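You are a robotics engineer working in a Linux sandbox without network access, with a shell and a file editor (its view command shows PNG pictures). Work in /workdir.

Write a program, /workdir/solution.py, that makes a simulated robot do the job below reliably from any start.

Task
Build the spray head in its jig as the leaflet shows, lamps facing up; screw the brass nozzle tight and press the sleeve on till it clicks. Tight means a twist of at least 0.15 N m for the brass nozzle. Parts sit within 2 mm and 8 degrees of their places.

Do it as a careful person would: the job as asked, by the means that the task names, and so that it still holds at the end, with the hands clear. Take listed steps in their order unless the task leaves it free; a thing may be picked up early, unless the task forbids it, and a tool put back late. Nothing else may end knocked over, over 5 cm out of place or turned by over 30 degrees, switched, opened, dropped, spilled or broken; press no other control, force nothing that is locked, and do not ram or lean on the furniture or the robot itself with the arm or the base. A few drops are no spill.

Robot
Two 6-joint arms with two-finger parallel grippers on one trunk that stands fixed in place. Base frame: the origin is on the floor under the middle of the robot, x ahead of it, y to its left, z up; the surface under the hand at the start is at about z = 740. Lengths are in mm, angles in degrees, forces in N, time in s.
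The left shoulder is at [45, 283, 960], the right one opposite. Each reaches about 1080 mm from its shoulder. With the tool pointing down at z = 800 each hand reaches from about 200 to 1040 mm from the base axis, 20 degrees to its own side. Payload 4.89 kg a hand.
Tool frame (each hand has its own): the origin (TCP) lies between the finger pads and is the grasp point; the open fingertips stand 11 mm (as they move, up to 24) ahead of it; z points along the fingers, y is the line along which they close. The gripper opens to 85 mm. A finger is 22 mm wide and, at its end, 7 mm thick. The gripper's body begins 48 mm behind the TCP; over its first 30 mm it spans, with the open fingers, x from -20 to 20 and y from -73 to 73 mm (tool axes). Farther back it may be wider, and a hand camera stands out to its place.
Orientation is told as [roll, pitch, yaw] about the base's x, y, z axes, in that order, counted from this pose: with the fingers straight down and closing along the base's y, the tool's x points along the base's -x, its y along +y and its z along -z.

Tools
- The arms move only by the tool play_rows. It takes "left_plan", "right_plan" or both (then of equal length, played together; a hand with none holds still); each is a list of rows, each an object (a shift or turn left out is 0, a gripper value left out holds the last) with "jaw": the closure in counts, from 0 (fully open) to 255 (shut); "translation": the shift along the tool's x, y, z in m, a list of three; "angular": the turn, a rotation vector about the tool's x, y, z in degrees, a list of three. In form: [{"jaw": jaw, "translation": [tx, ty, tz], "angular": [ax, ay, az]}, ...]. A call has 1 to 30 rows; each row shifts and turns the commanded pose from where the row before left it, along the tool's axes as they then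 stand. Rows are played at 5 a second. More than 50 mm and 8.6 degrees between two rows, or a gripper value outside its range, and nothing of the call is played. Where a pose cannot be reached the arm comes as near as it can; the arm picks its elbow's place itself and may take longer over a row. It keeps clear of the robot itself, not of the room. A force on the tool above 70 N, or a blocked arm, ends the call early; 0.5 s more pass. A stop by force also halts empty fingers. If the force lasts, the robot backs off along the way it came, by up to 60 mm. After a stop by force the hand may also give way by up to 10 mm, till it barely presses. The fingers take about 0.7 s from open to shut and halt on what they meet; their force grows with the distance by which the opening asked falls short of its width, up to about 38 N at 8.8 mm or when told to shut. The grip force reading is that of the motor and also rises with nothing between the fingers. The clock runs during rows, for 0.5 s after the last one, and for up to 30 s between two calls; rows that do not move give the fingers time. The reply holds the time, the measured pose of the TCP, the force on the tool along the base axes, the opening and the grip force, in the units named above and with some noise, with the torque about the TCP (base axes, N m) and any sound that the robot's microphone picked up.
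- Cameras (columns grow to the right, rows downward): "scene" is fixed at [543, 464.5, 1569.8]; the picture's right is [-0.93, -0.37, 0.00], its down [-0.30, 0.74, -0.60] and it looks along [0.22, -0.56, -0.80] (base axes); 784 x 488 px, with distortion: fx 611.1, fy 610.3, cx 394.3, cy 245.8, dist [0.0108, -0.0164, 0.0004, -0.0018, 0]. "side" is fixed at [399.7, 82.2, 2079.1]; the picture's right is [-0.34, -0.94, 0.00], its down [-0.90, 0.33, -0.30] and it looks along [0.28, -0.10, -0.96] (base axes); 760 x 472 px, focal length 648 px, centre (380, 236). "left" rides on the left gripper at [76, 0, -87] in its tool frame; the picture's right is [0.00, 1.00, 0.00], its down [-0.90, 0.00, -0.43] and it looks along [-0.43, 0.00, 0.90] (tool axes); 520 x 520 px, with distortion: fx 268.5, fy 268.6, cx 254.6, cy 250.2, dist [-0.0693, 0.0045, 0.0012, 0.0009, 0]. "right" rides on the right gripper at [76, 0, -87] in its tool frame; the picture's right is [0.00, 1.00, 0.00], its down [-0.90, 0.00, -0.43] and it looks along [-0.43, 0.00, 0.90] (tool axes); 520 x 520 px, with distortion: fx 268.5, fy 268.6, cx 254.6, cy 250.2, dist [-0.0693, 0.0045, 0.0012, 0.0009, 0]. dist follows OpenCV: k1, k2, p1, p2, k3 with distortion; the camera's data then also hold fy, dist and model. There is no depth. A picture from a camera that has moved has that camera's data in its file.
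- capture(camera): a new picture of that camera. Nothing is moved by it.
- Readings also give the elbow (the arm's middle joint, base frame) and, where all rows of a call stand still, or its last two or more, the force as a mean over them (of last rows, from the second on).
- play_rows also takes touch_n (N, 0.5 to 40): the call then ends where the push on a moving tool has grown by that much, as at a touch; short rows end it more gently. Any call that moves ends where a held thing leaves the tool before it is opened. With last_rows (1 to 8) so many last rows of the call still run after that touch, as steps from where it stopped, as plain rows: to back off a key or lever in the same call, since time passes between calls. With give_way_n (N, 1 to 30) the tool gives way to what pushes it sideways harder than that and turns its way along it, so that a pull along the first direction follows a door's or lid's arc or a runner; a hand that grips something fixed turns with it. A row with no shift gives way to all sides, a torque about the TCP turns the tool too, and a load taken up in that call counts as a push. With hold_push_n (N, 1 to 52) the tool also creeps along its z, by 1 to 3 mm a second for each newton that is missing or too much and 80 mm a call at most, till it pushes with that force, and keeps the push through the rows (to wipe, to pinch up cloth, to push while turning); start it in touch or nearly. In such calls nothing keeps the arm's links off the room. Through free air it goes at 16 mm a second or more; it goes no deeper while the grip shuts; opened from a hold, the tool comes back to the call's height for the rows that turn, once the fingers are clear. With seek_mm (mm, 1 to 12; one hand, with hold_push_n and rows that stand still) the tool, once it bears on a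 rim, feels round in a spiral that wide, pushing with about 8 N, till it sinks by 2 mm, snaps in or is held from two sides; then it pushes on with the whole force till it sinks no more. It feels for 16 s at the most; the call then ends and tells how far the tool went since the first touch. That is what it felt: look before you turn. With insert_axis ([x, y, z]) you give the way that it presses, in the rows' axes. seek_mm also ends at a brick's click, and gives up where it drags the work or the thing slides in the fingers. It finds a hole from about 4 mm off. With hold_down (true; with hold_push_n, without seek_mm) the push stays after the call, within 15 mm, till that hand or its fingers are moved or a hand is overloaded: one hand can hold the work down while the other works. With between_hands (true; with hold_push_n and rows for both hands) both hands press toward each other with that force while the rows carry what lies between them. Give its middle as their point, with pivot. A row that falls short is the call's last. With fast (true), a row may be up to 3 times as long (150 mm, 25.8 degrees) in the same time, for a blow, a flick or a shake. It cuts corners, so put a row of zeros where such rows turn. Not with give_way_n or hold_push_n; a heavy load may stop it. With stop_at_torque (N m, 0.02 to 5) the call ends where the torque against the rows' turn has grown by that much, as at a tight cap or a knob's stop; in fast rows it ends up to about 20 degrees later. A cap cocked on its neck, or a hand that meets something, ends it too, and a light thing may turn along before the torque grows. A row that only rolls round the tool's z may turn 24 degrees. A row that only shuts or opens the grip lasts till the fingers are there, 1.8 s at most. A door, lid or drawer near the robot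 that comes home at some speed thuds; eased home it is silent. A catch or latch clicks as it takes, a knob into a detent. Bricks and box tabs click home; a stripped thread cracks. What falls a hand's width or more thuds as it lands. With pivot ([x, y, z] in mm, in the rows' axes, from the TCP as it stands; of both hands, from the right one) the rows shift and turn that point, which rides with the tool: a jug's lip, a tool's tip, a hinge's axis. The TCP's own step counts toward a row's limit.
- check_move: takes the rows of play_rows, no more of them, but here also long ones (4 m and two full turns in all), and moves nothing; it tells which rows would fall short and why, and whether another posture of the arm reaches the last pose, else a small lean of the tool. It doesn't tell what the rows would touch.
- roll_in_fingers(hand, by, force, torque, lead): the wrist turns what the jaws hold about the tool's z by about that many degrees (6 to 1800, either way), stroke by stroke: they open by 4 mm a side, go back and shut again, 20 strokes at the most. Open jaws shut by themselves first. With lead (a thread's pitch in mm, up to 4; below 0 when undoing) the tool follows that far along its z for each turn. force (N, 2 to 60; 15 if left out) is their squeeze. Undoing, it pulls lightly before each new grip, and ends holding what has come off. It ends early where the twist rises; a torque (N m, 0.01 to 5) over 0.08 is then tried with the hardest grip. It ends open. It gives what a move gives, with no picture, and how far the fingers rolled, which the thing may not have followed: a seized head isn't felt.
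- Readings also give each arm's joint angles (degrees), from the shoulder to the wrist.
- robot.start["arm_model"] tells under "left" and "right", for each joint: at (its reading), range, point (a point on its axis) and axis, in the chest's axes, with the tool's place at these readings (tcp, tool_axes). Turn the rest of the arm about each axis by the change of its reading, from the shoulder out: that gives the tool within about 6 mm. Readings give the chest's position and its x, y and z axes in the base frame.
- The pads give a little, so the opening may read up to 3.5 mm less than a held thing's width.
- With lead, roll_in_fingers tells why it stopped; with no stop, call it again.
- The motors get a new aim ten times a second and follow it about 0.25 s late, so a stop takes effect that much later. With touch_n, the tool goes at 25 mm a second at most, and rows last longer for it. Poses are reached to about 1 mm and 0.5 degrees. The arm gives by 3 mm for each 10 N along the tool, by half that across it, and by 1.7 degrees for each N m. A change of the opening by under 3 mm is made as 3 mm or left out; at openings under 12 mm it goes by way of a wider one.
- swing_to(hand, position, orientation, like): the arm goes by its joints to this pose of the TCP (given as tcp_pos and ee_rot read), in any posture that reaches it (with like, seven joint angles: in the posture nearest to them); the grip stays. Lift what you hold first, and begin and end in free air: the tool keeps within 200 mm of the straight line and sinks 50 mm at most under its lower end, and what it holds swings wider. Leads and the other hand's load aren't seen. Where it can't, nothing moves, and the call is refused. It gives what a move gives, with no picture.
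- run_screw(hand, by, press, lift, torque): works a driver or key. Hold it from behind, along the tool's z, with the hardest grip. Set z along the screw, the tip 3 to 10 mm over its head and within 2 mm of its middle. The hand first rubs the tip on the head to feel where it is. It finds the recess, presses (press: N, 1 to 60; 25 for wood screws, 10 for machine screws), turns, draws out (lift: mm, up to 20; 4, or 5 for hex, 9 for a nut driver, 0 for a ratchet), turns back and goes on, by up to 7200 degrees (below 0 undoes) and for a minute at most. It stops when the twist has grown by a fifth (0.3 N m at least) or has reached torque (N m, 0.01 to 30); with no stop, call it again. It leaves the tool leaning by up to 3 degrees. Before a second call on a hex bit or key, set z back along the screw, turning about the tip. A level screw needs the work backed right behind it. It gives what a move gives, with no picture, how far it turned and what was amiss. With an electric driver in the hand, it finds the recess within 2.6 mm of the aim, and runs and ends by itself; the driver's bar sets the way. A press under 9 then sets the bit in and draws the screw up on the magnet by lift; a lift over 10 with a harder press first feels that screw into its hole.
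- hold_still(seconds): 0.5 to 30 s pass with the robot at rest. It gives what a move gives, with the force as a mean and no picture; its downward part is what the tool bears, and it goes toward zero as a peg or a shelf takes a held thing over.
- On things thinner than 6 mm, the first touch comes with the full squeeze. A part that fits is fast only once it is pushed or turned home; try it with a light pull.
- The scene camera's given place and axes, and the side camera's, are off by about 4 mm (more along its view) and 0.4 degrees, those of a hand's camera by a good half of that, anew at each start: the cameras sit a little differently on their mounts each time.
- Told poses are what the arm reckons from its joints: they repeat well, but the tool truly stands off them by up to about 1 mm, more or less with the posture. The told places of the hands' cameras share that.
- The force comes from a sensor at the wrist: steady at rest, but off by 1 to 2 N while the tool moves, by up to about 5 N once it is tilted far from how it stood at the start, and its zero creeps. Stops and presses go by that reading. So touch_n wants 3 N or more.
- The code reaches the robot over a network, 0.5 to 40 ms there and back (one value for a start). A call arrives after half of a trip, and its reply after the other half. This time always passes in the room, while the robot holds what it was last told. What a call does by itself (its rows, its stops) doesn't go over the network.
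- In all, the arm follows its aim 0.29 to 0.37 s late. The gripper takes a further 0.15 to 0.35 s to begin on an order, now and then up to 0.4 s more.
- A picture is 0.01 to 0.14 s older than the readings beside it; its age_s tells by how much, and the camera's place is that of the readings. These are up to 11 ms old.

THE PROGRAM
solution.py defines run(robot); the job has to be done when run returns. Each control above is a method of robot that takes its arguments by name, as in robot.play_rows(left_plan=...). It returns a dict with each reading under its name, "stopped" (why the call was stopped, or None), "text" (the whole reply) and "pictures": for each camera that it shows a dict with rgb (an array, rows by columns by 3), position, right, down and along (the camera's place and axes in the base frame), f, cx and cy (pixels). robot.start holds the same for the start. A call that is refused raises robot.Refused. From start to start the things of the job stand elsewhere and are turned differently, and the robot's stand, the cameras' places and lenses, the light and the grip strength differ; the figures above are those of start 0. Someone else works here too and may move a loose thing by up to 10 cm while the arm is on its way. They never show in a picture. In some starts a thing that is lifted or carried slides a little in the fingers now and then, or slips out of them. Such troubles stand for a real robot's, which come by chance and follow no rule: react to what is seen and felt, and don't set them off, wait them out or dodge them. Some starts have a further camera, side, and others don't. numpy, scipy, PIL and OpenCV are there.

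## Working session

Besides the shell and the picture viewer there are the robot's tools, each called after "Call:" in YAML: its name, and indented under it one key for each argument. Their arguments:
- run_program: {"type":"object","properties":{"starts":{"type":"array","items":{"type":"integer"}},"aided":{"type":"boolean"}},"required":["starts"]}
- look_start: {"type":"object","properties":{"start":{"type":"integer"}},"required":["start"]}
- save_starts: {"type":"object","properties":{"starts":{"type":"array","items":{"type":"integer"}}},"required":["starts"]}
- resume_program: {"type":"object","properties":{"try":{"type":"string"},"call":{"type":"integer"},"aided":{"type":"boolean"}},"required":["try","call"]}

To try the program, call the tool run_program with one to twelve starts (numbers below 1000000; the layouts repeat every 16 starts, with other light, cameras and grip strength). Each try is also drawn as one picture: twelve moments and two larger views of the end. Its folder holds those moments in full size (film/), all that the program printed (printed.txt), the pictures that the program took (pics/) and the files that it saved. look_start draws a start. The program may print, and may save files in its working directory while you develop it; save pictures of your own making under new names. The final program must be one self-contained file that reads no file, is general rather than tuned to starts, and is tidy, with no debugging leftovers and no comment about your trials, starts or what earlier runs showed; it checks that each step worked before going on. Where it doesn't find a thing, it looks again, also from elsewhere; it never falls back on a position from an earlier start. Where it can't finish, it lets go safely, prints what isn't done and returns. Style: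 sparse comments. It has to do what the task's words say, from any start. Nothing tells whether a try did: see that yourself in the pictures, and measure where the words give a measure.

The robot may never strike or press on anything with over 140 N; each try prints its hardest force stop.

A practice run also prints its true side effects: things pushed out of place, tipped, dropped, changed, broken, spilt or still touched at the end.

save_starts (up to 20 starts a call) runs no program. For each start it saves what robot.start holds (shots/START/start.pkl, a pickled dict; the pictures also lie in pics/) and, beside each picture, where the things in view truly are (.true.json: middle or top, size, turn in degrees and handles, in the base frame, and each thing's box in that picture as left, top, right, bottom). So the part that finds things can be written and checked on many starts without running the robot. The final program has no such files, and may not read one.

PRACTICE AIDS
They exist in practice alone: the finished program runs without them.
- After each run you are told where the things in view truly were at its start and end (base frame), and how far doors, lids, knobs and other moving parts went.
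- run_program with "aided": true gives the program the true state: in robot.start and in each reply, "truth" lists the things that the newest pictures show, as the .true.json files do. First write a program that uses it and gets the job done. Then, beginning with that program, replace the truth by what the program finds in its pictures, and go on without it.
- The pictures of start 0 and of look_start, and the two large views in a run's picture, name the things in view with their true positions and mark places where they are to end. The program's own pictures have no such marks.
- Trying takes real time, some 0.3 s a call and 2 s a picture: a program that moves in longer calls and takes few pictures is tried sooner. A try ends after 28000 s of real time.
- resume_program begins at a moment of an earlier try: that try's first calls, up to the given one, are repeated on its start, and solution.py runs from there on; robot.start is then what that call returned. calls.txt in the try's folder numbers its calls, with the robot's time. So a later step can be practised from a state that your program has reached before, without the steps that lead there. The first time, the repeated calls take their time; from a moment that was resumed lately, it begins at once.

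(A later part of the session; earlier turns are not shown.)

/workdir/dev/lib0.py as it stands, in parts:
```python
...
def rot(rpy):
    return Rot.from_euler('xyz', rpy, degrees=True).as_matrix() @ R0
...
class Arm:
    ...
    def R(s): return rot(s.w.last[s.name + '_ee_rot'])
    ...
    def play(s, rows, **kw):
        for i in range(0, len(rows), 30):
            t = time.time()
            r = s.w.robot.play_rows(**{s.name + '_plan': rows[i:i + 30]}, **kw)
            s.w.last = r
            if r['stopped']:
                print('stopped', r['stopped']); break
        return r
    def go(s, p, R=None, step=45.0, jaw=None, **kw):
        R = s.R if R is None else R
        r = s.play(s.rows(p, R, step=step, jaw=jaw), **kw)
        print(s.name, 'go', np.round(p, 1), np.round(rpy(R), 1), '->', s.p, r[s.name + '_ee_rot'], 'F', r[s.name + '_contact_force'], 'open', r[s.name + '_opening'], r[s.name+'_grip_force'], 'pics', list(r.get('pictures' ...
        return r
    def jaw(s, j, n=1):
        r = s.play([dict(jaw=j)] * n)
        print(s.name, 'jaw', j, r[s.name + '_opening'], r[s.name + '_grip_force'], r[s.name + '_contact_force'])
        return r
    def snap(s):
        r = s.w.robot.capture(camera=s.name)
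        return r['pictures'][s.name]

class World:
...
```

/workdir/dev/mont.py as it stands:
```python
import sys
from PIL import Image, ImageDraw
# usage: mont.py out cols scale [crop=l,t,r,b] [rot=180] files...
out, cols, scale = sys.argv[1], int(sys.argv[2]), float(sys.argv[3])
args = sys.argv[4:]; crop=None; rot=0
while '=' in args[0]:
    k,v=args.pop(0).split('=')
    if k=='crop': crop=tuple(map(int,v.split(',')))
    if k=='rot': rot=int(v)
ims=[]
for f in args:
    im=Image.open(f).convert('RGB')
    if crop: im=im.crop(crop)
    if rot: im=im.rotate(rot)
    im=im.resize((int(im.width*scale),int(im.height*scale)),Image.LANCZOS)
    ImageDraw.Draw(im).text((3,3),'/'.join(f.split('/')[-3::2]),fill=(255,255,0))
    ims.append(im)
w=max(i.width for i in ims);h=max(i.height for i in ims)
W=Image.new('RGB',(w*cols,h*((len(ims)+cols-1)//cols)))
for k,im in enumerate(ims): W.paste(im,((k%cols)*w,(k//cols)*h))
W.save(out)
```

```bash
cd /workdir; D=$(ls -d runs/* | tail -1); echo $D; grep -v '^left go .*780\|^left go .*772' $D/printed.txt | cut -c1-700 | head -90; ls $D/pics | grep left.png
```

```text
runs/003_start0
right go [ 450 -450 1040] [0. 0. 0.] -> [ 450.1 -449.6 1039.4] [0.2, -0.2, 0.0] F [-0.3, 0.0, 0.3] open 85.3 0.1 pics []
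left go [550 150 800] [0. 0. 0.] -> [549.9 150.1 799.8] [0.0, 0.0, -0.2] F [-0.2, -0.3, 0.6] open 85.3 0.0 pics []
left go [550 150 800] [0. 0. 0.] -> [550.3 150.4 799.9] [-0.1, 0.0, 0.3] F [-0.1, -0.2, 0.3] open 85.3 0.1 pics []
left go [550 150 800] [0. 0. 0.] -> [550.3 150.4 799.9] [-0.1, 0.0, -0.2] F [-0.4, 0.1, 0.7] open 85.3 0.0 pics []
left go [550 150 800] [0. 0. 0.] -> [549.1 150.1 800. ] [0.4, 0.2, 0.3] F [-0.3, -0.6, 0.6] open 85.3 0.0 pics []
0.2 [ 0.1 -0.1  0. ] [0.4, 0.2, 0.3]
0.2 [0. 0. 0.] [0.4, 0.2, 0.3]
0.2 [0. 0. 0.] [0.4, 0.2, 0.3]
0.2 [0. 0. 0.] [0.4, 0.2, 0.3]
0.5 [0.7 1.1 0.1] [0.4, 0.2, 0.3]
0.5 [0. 0. 0.] [0.4, 0.2, 0.3]
-0.5 [0. 0. 0.] [0.4, 0.2, 0.3]
-0.5 [-0.4 -1.3 -0.2] [0.4, 0.2, 0.3]
1 [0.6 1.4 0.2] [0.4, 0.2, 0.3]
1 [-0.5  0.9  0.3] [0.4, 0.2, 0.3]
-1 [ 0.3 -1.1 -0.2] [0.4, 0.2, 0.3]
0 [0. 0. 0.] [0.4, 0.2, 0.3]
0 [0. 0. 0.] [0.4, 0.2, 0.3]
left jaw 0 85.3 0.1 [-0.3, -0.9, 0.3]
stopped stopped in row 13 (left hand): the force on the tool changed by as much as was asked; the commanded pose now lies on the row's line, as far along as the tool got
TOUCH 0 85.3 [550.1 150.3 750.8] [-0.1, -0.1, 1.9] 21.8
   still [550.2 150.3 750.8] [0.0, 0.0, 1.4]
left jaw 60 65.3 0.0 [0.1, -0.2, 0.5]
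stopped stopped in row 9 (left hand): the force on the tool changed by as much as was asked; the commanded pose now lies on the row's line, as far along as the tool got
TOUCH 60 65.3 [550.4 149.9 757.7] [0.9, -0.2, 1.0] 28.1
   still [550.3 149.9 757.7] [0.5, -0.2, 0.8]
left jaw 120 45.2 0.0 [0.2, -0.5, -0.4]
stopped stopped in row 7 (left hand): the force on the tool changed by as much as was asked; the commanded pose now lies on the row's line, as far along as the tool got
TOUCH 120 45.2 [550.1 149.9 761.7] [0.3, -0.1, 1.6] 34.1
   still [550.1 149.9 761.8] [0.2, -0.3, 1.2]
left jaw 150 35.4 0.1 [0.0, -0.7, -0.2]
stopped stopped in row 7 (left hand): the force on the tool changed by as much as was asked; the commanded pose now lies on the row's line, as far along as the tool got
TOUCH 150 35.4 [550.  149.8 763.1] [0.2, -0.4, 1.2] 39.8
   still [550.  149.8 763.1] [0.4, -0.6, 0.6]
left jaw 180 25.2 0.0 [0.0, -0.3, -0.5]
stopped stopped in row 6 (left hand): the force on the tool changed by as much as was asked; the commanded pose now lies on the row's line, as far along as the tool got
TOUCH 180 25.2 [550.6 149.9 763.9] [0.4, -0.3, 0.9] 45.5
   still [550.6 149.9 764. ] [0.3, -0.3, 0.6]
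left jaw 210 15.3 0.1 [0.6, -0.4, -0.5]
stopped stopped in row 6 (left hand): the force on the tool changed by as much as was asked; the commanded pose now lies on the row's line, as far along as the tool got
TOUCH 210 15.3 [550.5 150.5 764.3] [0.0, -0.8, 1.2] 51.2
   still [550.5 150.5 764.3] [0.1, -0.7, 1.0]
left jaw 230 8.8 0.1 [0.4, -0.2, -0.8]
stopped stopped in row 6 (left hand): the force on the tool changed by as much as was asked; the commanded pose now lies on the row's line, as far along as the tool got
TOUCH 230 8.8 [550.5 150.6 764.4] [-0.3, -0.3, 1.8] 56.6
   still [550.5 150.6 764.4] [-0.3, -0.4, 1.2]
left jaw 255 0.0 30.6 [0.0, -0.6, -0.4]
stopped stopped in row 6 (left hand): the force on the tool changed by as much as was asked; the commanded pose now lies on the row's line, as far along as the tool got
TOUCH 255 0.0 [549.6 149.8 764. ] [0.2, -0.9, 0.9] 62.2
   still [549.6 149.8 764.1] [0.2, -0.6, 0.5]
t: 63.3
left_tcp_pos: [549.6, 149.8, 764.1]
left_ee_rot: [-0.1, -0.2, -0.2]
left_contact_force: [0.2, -0.6, 0.5]
left_mean force: [0.35, -0.82, 0.51]
left_wrist_torque: [0.1, 0.04, -0.01]
left_opening: 0.0
left_grip_force: 30.7
left_joint angles: [15.0, 30.6, 0.0, 114.2, 145.0, 89.9, 14.8]
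left_elbow: [266.9, 357.1, 1325.9]
right_tcp_pos: [450.1, -449.7, 1039.5]
right_ee_rot: [0.0, 0.0, 0.0]
right_contact_force: [0.0, -0.4, -0.2]
right_mean force: [-0.04, -0.57, 0.02]
right_wrist_torque: [0.06, -0.01, 0.01]
right_opening: 85.3
right_grip_force: 0.2
right_joint angles: [-24.4, -15.7, 0.0, 118.6, 102.9, 90.0, -24.4]
right_elbow: [-42.2, -366.0, 1369.0]
chest position: [0.2, -0.0, 959.9]
chest axes: [[1.0, 0.0, 0.0], [0.0, 1.0, 0.0], [0.0, 0.0, 1.0]]
left jaw 0 85.3 0.0 [0.3, -1.0, 0.3]
{'stopped': None, 'text': 'left hand would fall short: row 3, 4 (row 3: joint 3 at its end (1 is at the shoulder); short by 127.0 mm and 0.0 degrees; no clear posture reaches the last pose from here)', 'left hand would fall short': 'row 3, 4 (row 3: joint 3 at its end (1 is at the shoulder); short by 127.0 mm and 0.0 degrees; no clear posture reaches the last pose from here)', 'truth': [{'name': 'head body', 'centre': [729.0, -52.0, 768.0], 'size': [36.0, 36.0, 56.0], 'yaw': 79.0, 'tilt': 0, 'foot_top_z': [740.0, 796.0]}, {'name': 'lamp ring', 'centre': [761.0, 179.0, 760.0], 'size': [32.0, 32.0, 4.0], 'yaw': -99.0, 'tilt': 0, 'foot_top_z': [758.0, 762.0]}, {'name': 'lens ring', 'centre': [8
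left go [719. -52. 885.] [  0. -40.   0.] -> [719.7 -52.5 886.5] [-0.3, -39.7, 0.4] F [-1.9, 0.6, 1.2] open 85.3 0.1 pics []
left go [719. -52. 815.] [  0. -40.   0.] -> [719.3 -51.5 813.8] [0.5, -40.2, -0.6] F [-1.4, -0.2, 2.1] open 85.3 0.0 pics []
left go [719. -52. 885.] [  0. -40.   0.] -> [718.6 -51.7 884.7] [-0.4, -39.8, 0.5] F [-1.3, 0.2, 1.6] open 85.3 0.2 pics []
left go [722.6 -44.3 885. ] [ -0. -40. -50.] -> [723.2 -43.8 885.4] [0.4, -40.5, -50.4] F [0.9, -1.5, 2.2] open 85.3 0.0 pics []
left go [722.6 -44.3 815. ] [ -0. -40. -50.] -> [721.3 -44.7 815.2] [-0.1, -39.9, -50.1] F [0.3, -1.4, 2.1] open 85.3 0.1 pics []
left go [722.6 -44.3 885. ] [ -0. -40. -50.] -> [723.  -44.3 884.7] [-0.1, -39.8, -49.7] F [0.5, -1.5, 1.4] open 85.3 0.1 pics []
left go [768.6  72.6 870. ] [  0. -40.  20.] -> [769.   72.5 870.3] [0.0, -39.9, 20.1] F [-2.8, 0.0, 1.4] open 85.3 0.0 pics []
left go [768.6  72.6 800. ] [  0. -40.  20.] -> [769.2  72.3 800.2] [0.1, -40.0, 20.0] F [-2.2, 0.7, 2.1] open 85.3 0.1 pics []
left go [768.6  72.6 870. ] [  0. -40.  20.] -> [768.3  72.8 870. ] [0.1, -39.9, 20.0] F [-2.3, 0.8, 1.1] open 85.3 0.0 pics []
left go [751.6 182.4 870. ] [  0. -40. -20.] -> [752.1 182.9 870.4] [0.2, -40.0, -20.5] F [-0.7, -0.9, 1.8] open 85.3 0.0 pics []
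left go [751.6 182.4 800. ] [  0. -40. -20.] -> [751.6 181.5 799.6] [-0.3, -40.4, -19.7] F [-1.3, -0.9, 2.7] open 85.3 0.0 pics []
left go [751.6 182.4 870. ] [  0. -40. -20.] -> [751.9 183.  870.1] [0.2, -39.6, -20.0] F [-1.3, -0.8, 1.4] open 85.3 0.1 pics []
left go [690.3  81.4 870. ] [  0. -40. -40.] -> [690.6  81.  869.8] [0.2, -40.0, -40.1] F [0.8, -0.5, 2.1] open 85.3 0.2 pics []
left go [690.3  81.4 800. ] [  0. -40. -40.] -> [689.5  81.  800.3] [0.0, -40.0, -40.0] F [0.2, -1.2, 1.9] open 85.3 0.0 pics []
left go [690.3  81.4 870. ] [  0. -40. -40.] -> [690.4  81.8 869.9] [0.0, -40.0, -40.0] F [-0.1, -0.9, 1.1] open 85.3 0.0 pics []
left go [690.1  68.8 870. ] [  0. -40.  38.] -> [689.9  69.8 869.7] [-0.6, -39.9, 38.3] F [-2.3, 1.1, 1.0] open 85.3 0.1 pics []
left go [690.1  68.8 800. ] [  0. -40.  38.] -> [690.4  68.7 800.1] [0.1, -40.1, 37.9] F [-2.8, 0.8, 1.4] open 85.3 0.1 pics []
000_left.png
075_left.png
080_left.png
084_left.png
089_left.png
094_left.png
099_left.png
```

```bash
cd /workdir; P=runs/003_start0/pics; python3 dev/mont.py /tmp/b.png 3 2.4 crop=140,150,380,390 rot=180 $P/0[7-9]*_left.png
```

```text
(no output)
```

View /tmp/b.png

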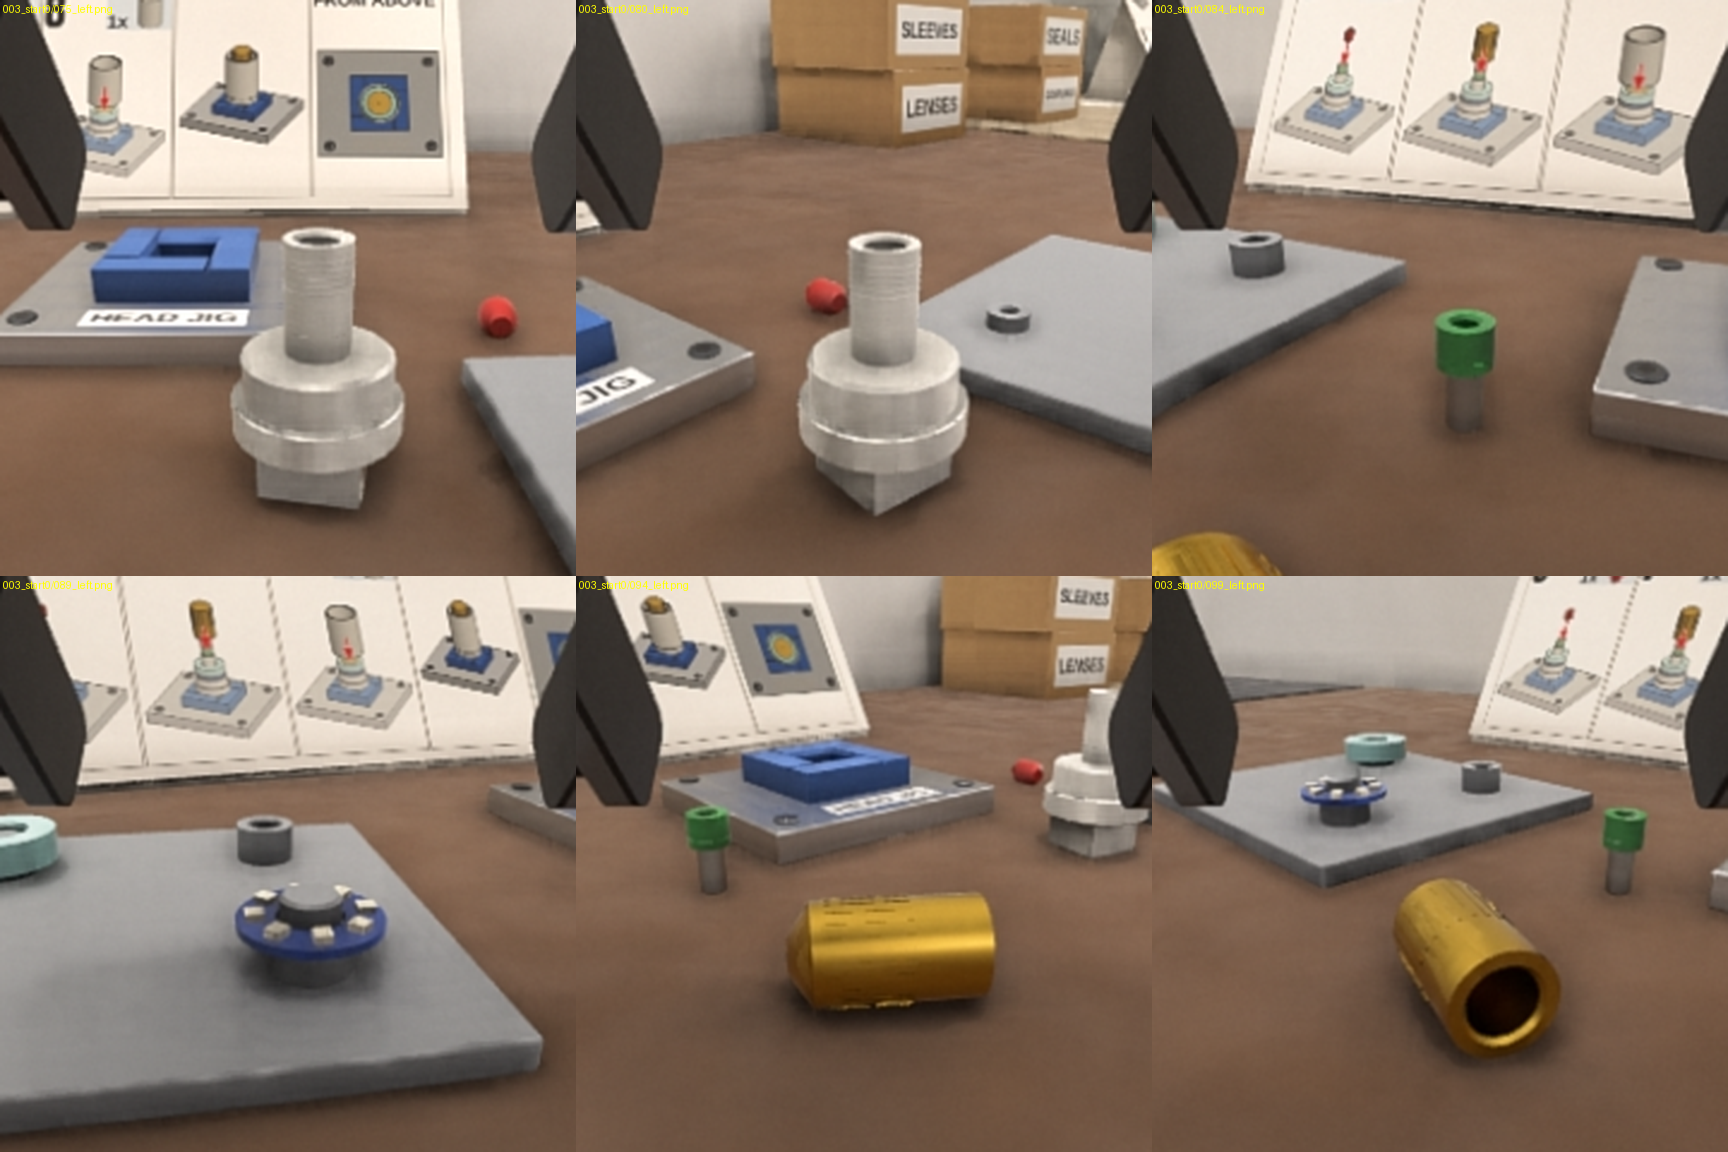

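```bash
cd /workdir; cat > dev/e3.py <<'EOF'
def run(robot):
    np.set_printoptions(suppress=True, precision=2)
    w = World(robot); L, R = w.L, w.R
    D = rot([0,0,0])
    L.go([600, 300, 900], D)
    p0=L.p
    c=np.zeros(3)
    for d in [(0,.3,0)]*12+[(0,-.3,0)]*6+[(0,0,.5)]*6+[(0,0,2),(0,0,-2)]*3+[(0,0,20),(0,0,-20)]*2:
        c+=d
        r=L.play([dict(translation=[x/1000 for x in d])]); print('Q',c, (L.p-p0)*[-1,1,-1], r['left_ee_rot'])
    L.go([450, 450, 1040], D)
    def low(A,t,yaw,z,back=10,pitch=-40):
        Rv = rot([0,pitch,yaw]); t=np.array(t,float)
        d = Rot.from_euler('z',yaw,degrees=True).apply([1,0,0])
        p = t - d*back; p[2]=z
        A.go(p+[0,0,90],Rv); A.go(p,Rv); A.snap(); A.go(p+[0,0,90],Rv)
    s=[630,-372,759]
    R.go([630,-372,950],D)
    low(R,s,59-90,805); low(R,s,59,805)
    R.go([630,-372,950],D); low(R,s,-121,805)
    R.go([700,-200,950],D)
    low(R,[810,-115,746],82,790,pitch=-30)
    for yaw in (0,-80,80):
        R.go([830,0,850],rot([0,0,yaw])); R.snap()
    R.go([600,-300,1000],D)
    # lens ring
    L.go([844,245,850],D,jaw=100); L.snap()
    L.go([844,245,753+23],D); L.jaw(255); L.snap(); L.go([844,245,900],D); L.snap()
    Rh=rot([-70,0,0])
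    L.go([600,100,1000],D); L.go([600,20,950],Rh)
    Rv=rot([0,-55,90])
    R.go([600,-150,990],Rv); R.go([600,-50,965],Rv); R.snap()
    R.go([600,-300,1000],D)
    L.go([700,200,950],D); L.go([844,245,800],D); L.go([844,245,777],D,step=5); L.jaw(100); L.go([844,245,900],D)
EOF
cat dev/lib0.py dev/e3.py > solution.py
```

```text
(no output)
```

Call:
run_program:
  starts: [0]

```text
start 0: the program ran to its end; ended at 102 s after 80 calls; force stops 0; side effects: none; picture: runs/004_start0/film.png
truly, at the start (base frame, mm): head body middle [729.0, -52.0, 768.0], turned 79.0 degrees; lamp ring middle [761.0, 179.0, 760.0], turned -99.0 degrees; lens ring middle [844.0, 245.0, 756.0], turned -99.0 degrees; strainer middle [778.0, 76.0, 752.0], turned 70.0 degrees; swirl core middle [810.0, -115.0, 746.0], turned 82.0 degrees; brass nozzle middle [698.0, 75.0, 751.0], turned 128.0 degrees; head sleeve middle [630.0, -372.0, 759.0], turned -121.0 degrees; kitting board middle [708.0, -173.0, 747.0], turned -87.0 degrees; kitting board middle [802.0, 211.0, 752.0], turned -99.0 degrees
truly, at the end (base frame, mm): head body middle [729.0, -52.0, 768.0], turned 79.0 degrees; lamp ring middle [761.0, 180.0, 760.0], turned -99.0 degrees; lens ring middle [844.0, 247.0, 756.0], turned -102.0 degrees; strainer middle [778.0, 76.0, 752.0], turned 70.0 degrees; swirl core middle [810.0, -115.0, 746.0], turned 82.0 degrees; brass nozzle middle [698.0, 75.0, 751.0], turned 128.0 degrees; head sleeve middle [630.0, -372.0, 759.0], turned -121.0 degrees; kitting board middle [802.0, 212.0, 752.0], turned -99.0 degrees; leaflet middle [1066.0, 68.0, 873.0], turned -89.0 degrees; kitting board middle [708.0, -173.0, 747.0], turned -87.0 degrees
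0  950] [0. 0. 0.] -> [ 701.  -199.9  949.4] [0.0, 0.1, -0.2] F [-0.3, 0.1, -0.2] open 85.3 0.1 pics []
right go [ 808.6 -124.9  880. ] [  0. -30.  82.] -> [ 808.6 -125.2  879.3] [0.1, -29.9, 81.8] F [-1.1, -0.2, 0.5] open 85.3 0.0 pics []
right go [ 808.6 -124.9  790. ] [  0. -30.  82.] -> [ 808.6 -124.9  789.8] [0.1, -30.0, 82.3] F [-0.4, -0.2, 1.2] open 85.3 0.1 pics []
right go [ 808.6 -124.9  880. ] [  0. -30.  82.] -> [ 808.1 -125.1  879.5] [-0.2, -30.0, 81.8] F [-0.6, 0.0, 0.5] open 85.3 0.0 pics []
right go [830   0 850] [0. 0. 0.] -> [829.9   0.8 850.2] [0.0, 0.1, -0.1] F [-0.8, -0.2, 0.5] open 85.3 0.0 pics []
right go [830   0 850] [  0.   0. -80.] -> [830.4  -0.3 850. ] [-0.1, 0.1, -79.9] F [-0.8, 0.4, -0.2] open 85.3 0.1 pics []
right go [830   0 850] [ 0.  0. 80.] -> [830.4  -0.4 850.5] [0.1, 0.0, 80.2] F [-0.5, -0.1, -0.1] open 85.3 0.0 pics []
right go [ 600 -300 1000] [0. 0. 0.] -> [ 597.5 -299.4  998.7] [0.2, -0.4, -0.3] F [-0.4, 0.1, -0.2] open 85.3 0.1 pics []
left go [844 245 850] [0. 0. 0.] -> [843.5 245.3 852.1] [-0.1, -0.1, -0.2] F [0.8, 0.3, 0.2] open 52.4 0.1 pics []
left go [844 245 776] [0. 0. 0.] -> [844.6 244.6 775.9] [-0.1, -0.1, -0.2] F [0.0, -0.5, 0.7] open 52.4 0.0 pics []
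left jaw 255 31.3 37.7 [0.5, -0.5, 0.2]
left go [844 245 900] [0. 0. 0.] -> [843.8 244.2 899.4] [0.2, 0.3, -0.3] F [-0.1, -0.7, -0.8] open 31.3 37.2 pics []
left go [ 600  100 1000] [0. 0. 0.] -> [599.9  99.7 998.6] [0.2, -0.1, 0.2] F [1.1, -0.9, 0.8] open 31.3 38.1 pics []
left go [600  20 950] [-70.   0.   0.] -> [600.4  19.4 951.5] [-70.1, -0.1, 0.2] F [3.6, -3.2, 2.2] open 30.9 37.8 pics []
right go [ 600 -150  990] [  0. -55.  90.] -> [ 600.  -150.4  989.8] [-0.1, -55.0, 90.0] F [-1.3, -0.1, 1.4] open 85.3 0.1 pics []
right go [600 -50 965] [  0. -55.  90.] -> [599.8 -49.5 963.9] [0.3, -54.9, 89.7] F [-1.4, -1.1, 2.0] open 85.3 0.2 pics []
right go [ 600 -300 1000] [0. 0. 0.] -> [ 600.2 -300.6 1000.3] [0.0, -0.4, 0.0] F [-0.4, 0.3, 0.5] open 85.3 0.0 pics []
left go [700 200 950] [0. 0. 0.] -> [700.4 199.7 949.5] [0.0, 0.0, -0.2] F [0.1, -0.6, 0.7] open 30.9 38.1 pics []
left go [844 245 800] [0. 0. 0.] -> [844.3 244.7 800.4] [0.0, -0.2, -0.2] F [-0.1, -0.2, 1.4] open 30.9 37.9 pics []
left go [844 245 777] [0. 0. 0.] -> [843.8 245.6 775.6] [-0.1, 0.0, 0.3] F [0.8, -1.6, 0.0] open 30.9 37.8 pics []
left jaw 100 52.0 0.0 [0.3, -0.5, 0.3]
left go [844 245 900] [0. 0. 0.] -> [844.2 245.6 899.2] [0.2, 0.3, -0.2] F [0.4, -0.5, 0.4] open 52.0 0.0 pics []
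```

```bash
cd /workdir; D=$(ls -d runs/* | tail -1); echo $D; grep '^Q\|stopp\|jaw' $D/printed.txt | cut -c1-200 | head -90; ls $D/pics | grep png;  python3 dev/mont.py /tmp/b.png 4 1.7 crop=130,150,390,410 rot=180 $(ls $D/pics/*.png | grep -v 000_)
```

```text
runs/004_start0
Q [0.  0.3 0. ] [ 0.1 -0.2 -0.2] [0.0, 0.0, -0.2]
Q [0.  0.6 0. ] [ 0.1 -0.2 -0.2] [0.0, 0.0, -0.2]
Q [0.  0.9 0. ] [ 0.3  0.9 -0.4] [-0.1, 0.0, -0.2]
Q [0.  1.2 0. ] [ 0.3  0.8 -0.4] [-0.1, 0.0, -0.2]
Q [0.  1.5 0. ] [ 0.3  0.8 -0.4] [-0.1, 0.0, -0.2]
Q [0.  1.8 0. ] [ 0.3  0.8 -0.4] [0.0, 0.0, -0.2]
Q [0.  2.1 0. ] [-0.2  2.1 -0.2] [-0.1, 0.0, -0.2]
Q [0.  2.4 0. ] [-0.1  2.  -0.3] [-0.1, 0.0, -0.2]
Q [0.  2.7 0. ] [-0.1  2.  -0.3] [0.0, 0.0, -0.2]
Q [0. 3. 0.] [-0.   2.9 -0.2] [-0.1, 0.0, -0.2]
Q [0.  3.3 0. ] [-0.   2.8 -0.2] [0.0, 0.0, -0.2]
Q [0.  3.6 0. ] [ 0.1  2.8 -0.2] [-0.1, 0.0, -0.2]
Q [0.  3.3 0. ] [-0.   2.8 -0.2] [0.0, 0.0, -0.2]
Q [0. 3. 0.] [-0.   2.8 -0.2] [-0.1, 0.0, -0.2]
Q [0.  2.7 0. ] [-0.   1.8 -0.3] [0.0, 0.0, -0.2]
Q [0.  2.4 0. ] [-0.   1.8 -0.3] [-0.1, 0.0, -0.2]
Q [0.  2.1 0. ] [-0.   1.8 -0.3] [-0.1, 0.0, -0.2]
Q [0.  1.8 0. ] [-0.   1.8 -0.3] [-0.1, 0.0, -0.2]
Q [0.  1.8 0.5] [-0.   1.8 -0.3] [-0.1, 0.0, -0.2]
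Q [0.  1.8 1. ] [0.8 1.7 0.6] [0.0, 0.0, -0.2]
Q [0.  1.8 1.5] [0.8 1.7 0.6] [-0.1, 0.0, -0.2]
Q [0.  1.8 2. ] [0.6 1.7 1.9] [-0.1, 0.0, -0.2]
Q [0.  1.8 2.5] [0.6 1.7 1.8] [-0.1, 0.0, -0.2]
Q [0.  1.8 3. ] [0.7 1.8 2.6] [-0.1, 0.0, -0.2]
Q [0.  1.8 5. ] [0.8 1.6 4.7] [-0.1, 0.0, -0.2]
Q [0.  1.8 3. ] [-0.2  2.1  2.7] [-0.1, 0.0, -0.2]
Q [0.  1.8 5. ] [0.5 0.8 4.9] [0.0, 0.0, -0.2]
Q [0.  1.8 3. ] [-0.1  2.3  2.6] [-0.1, 0.0, -0.2]
Q [0.  1.8 5. ] [-0.1  2.   4.9] [-0.1, 0.0, -0.2]
Q [0.  1.8 3. ] [-0.8  1.1  2.8] [0.0, 0.0, -0.2]
Q [ 0.   1.8 23. ] [ 0.5  1.4 22.8] [0.0, 0.0, -0.2]
Q [0.  1.8 3. ] [0.6 1.5 2.9] [0.0, 0.0, -0.2]
Q [ 0.   1.8 23. ] [ 0.2  1.3 22.5] [-0.1, 0.0, -0.2]
Q [0.  1.8 3. ] [0.5 1.2 2.8] [0.0, 0.0, -0.2]
left jaw 255 31.3 37.7 [0.5, -0.5, 0.2]
left jaw 100 52.0 0.0 [0.3, -0.5, 0.3]
000_left.png
000_right.png
000_scene.png
000_side.png
046_right.png
051_right.png
057_right.png
063_right.png
067_right.png
070_right.png
072_right.png
076_left.png
080_left.png
082_left.png
089_right.png
```

View /tmp/b.png

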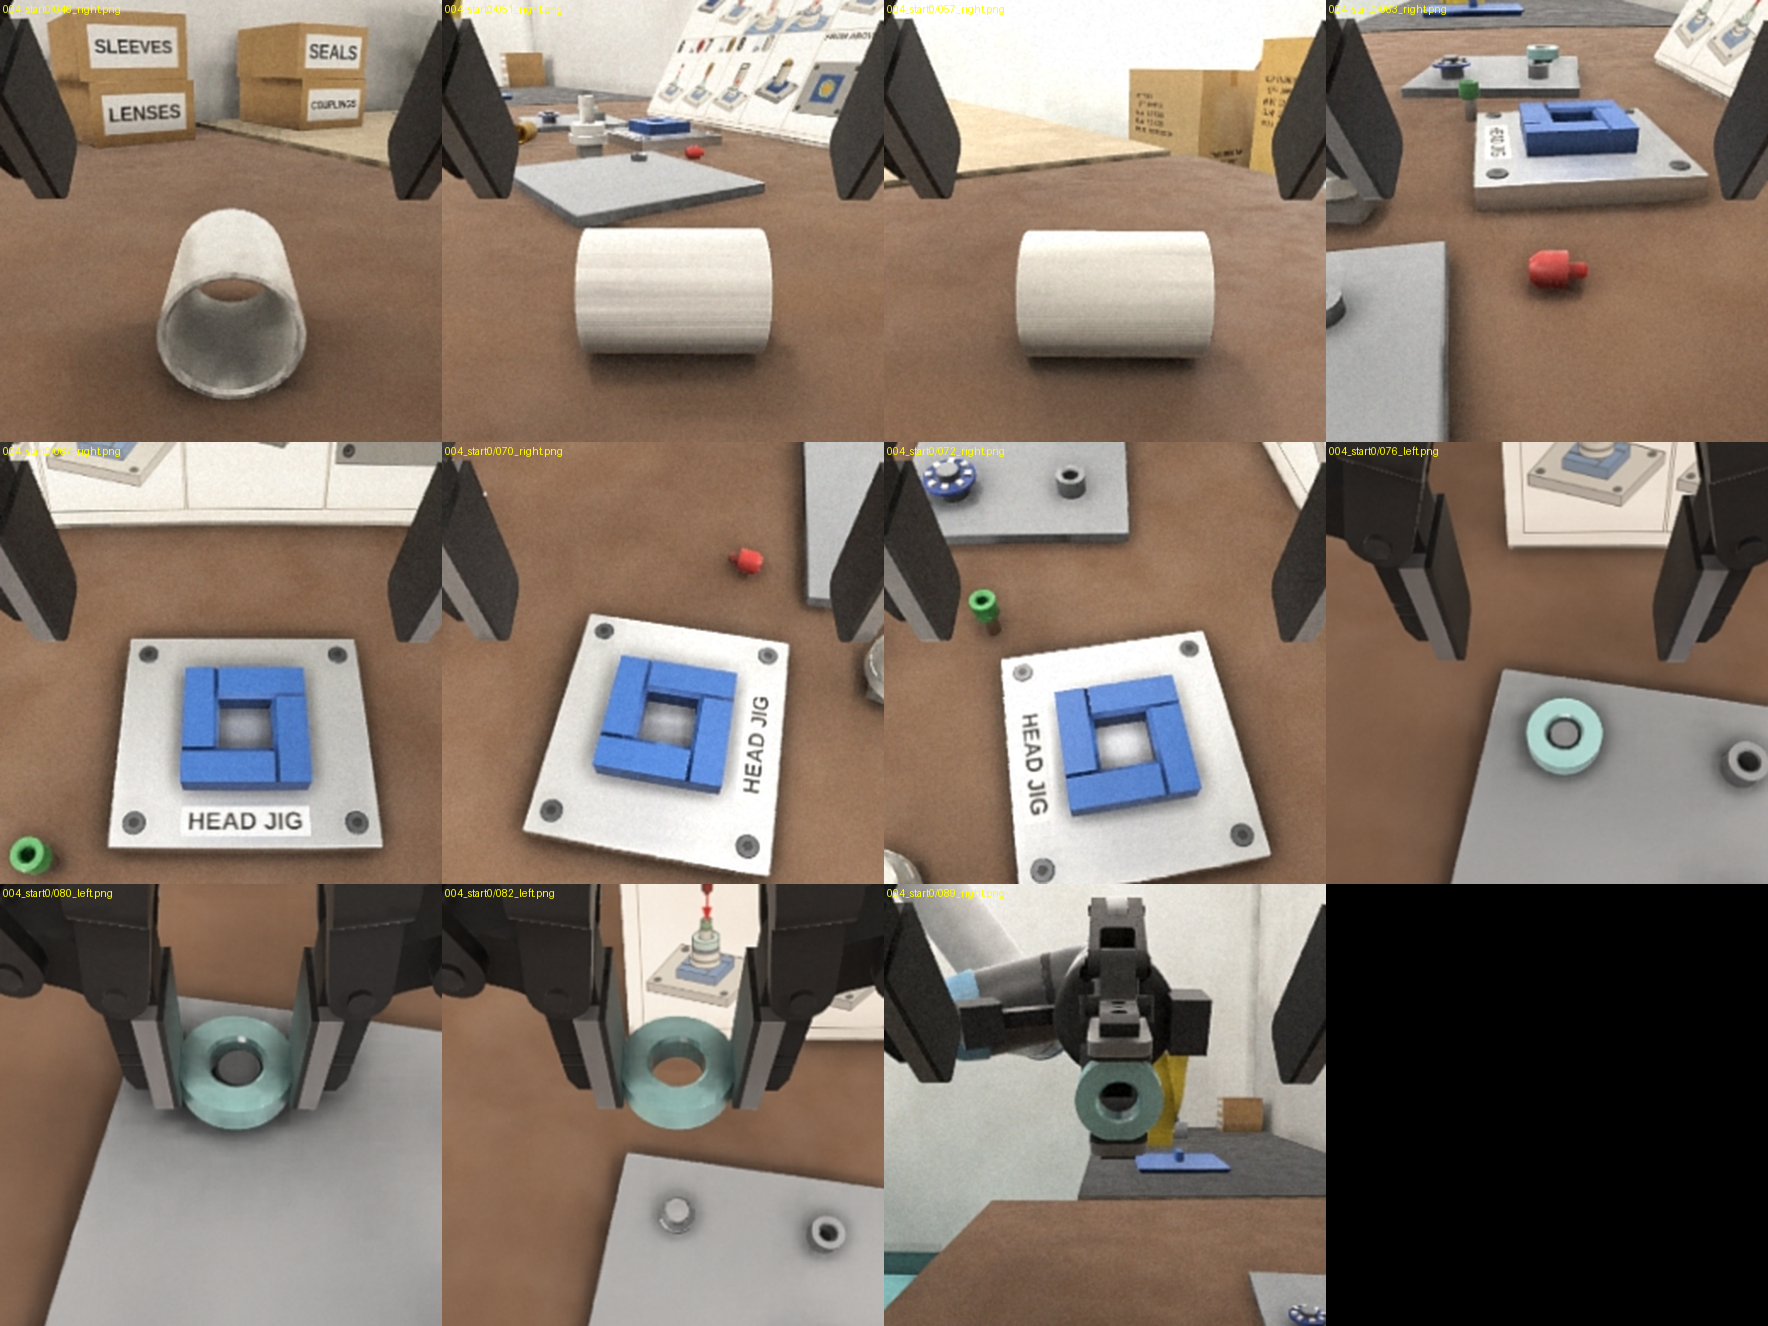

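```bash
cd /workdir; python3 dev/mont.py /tmp/b.png 8 0.46 shots/{0..15}/pics/000_{left,right}.png; python3 -c "
from PIL import Image
a=Image.open('runs/004_start0/pics/063_right.png').crop((220,210,300,290)).resize((640,640),Image.NEAREST)
b=Image.open('runs/003_start0/pics/084_left.png').crop((210,195,290,275)).resize((640,640),Image.NEAREST)
c=Image.open('runs/004_start0/pics/063_right.png').crop((120,275,200,355)).resize((640,640),Image.NEAREST)
W=Image.new('RGB',(1920,1600)); W.paste(Image.open('/tmp/b.png'),(0,0)); W.paste(a,(0,960));W.paste(b,(640,960));W.paste(c,(1280,960));W.save('/tmp/b.png')"
```

```text
(no output)
```

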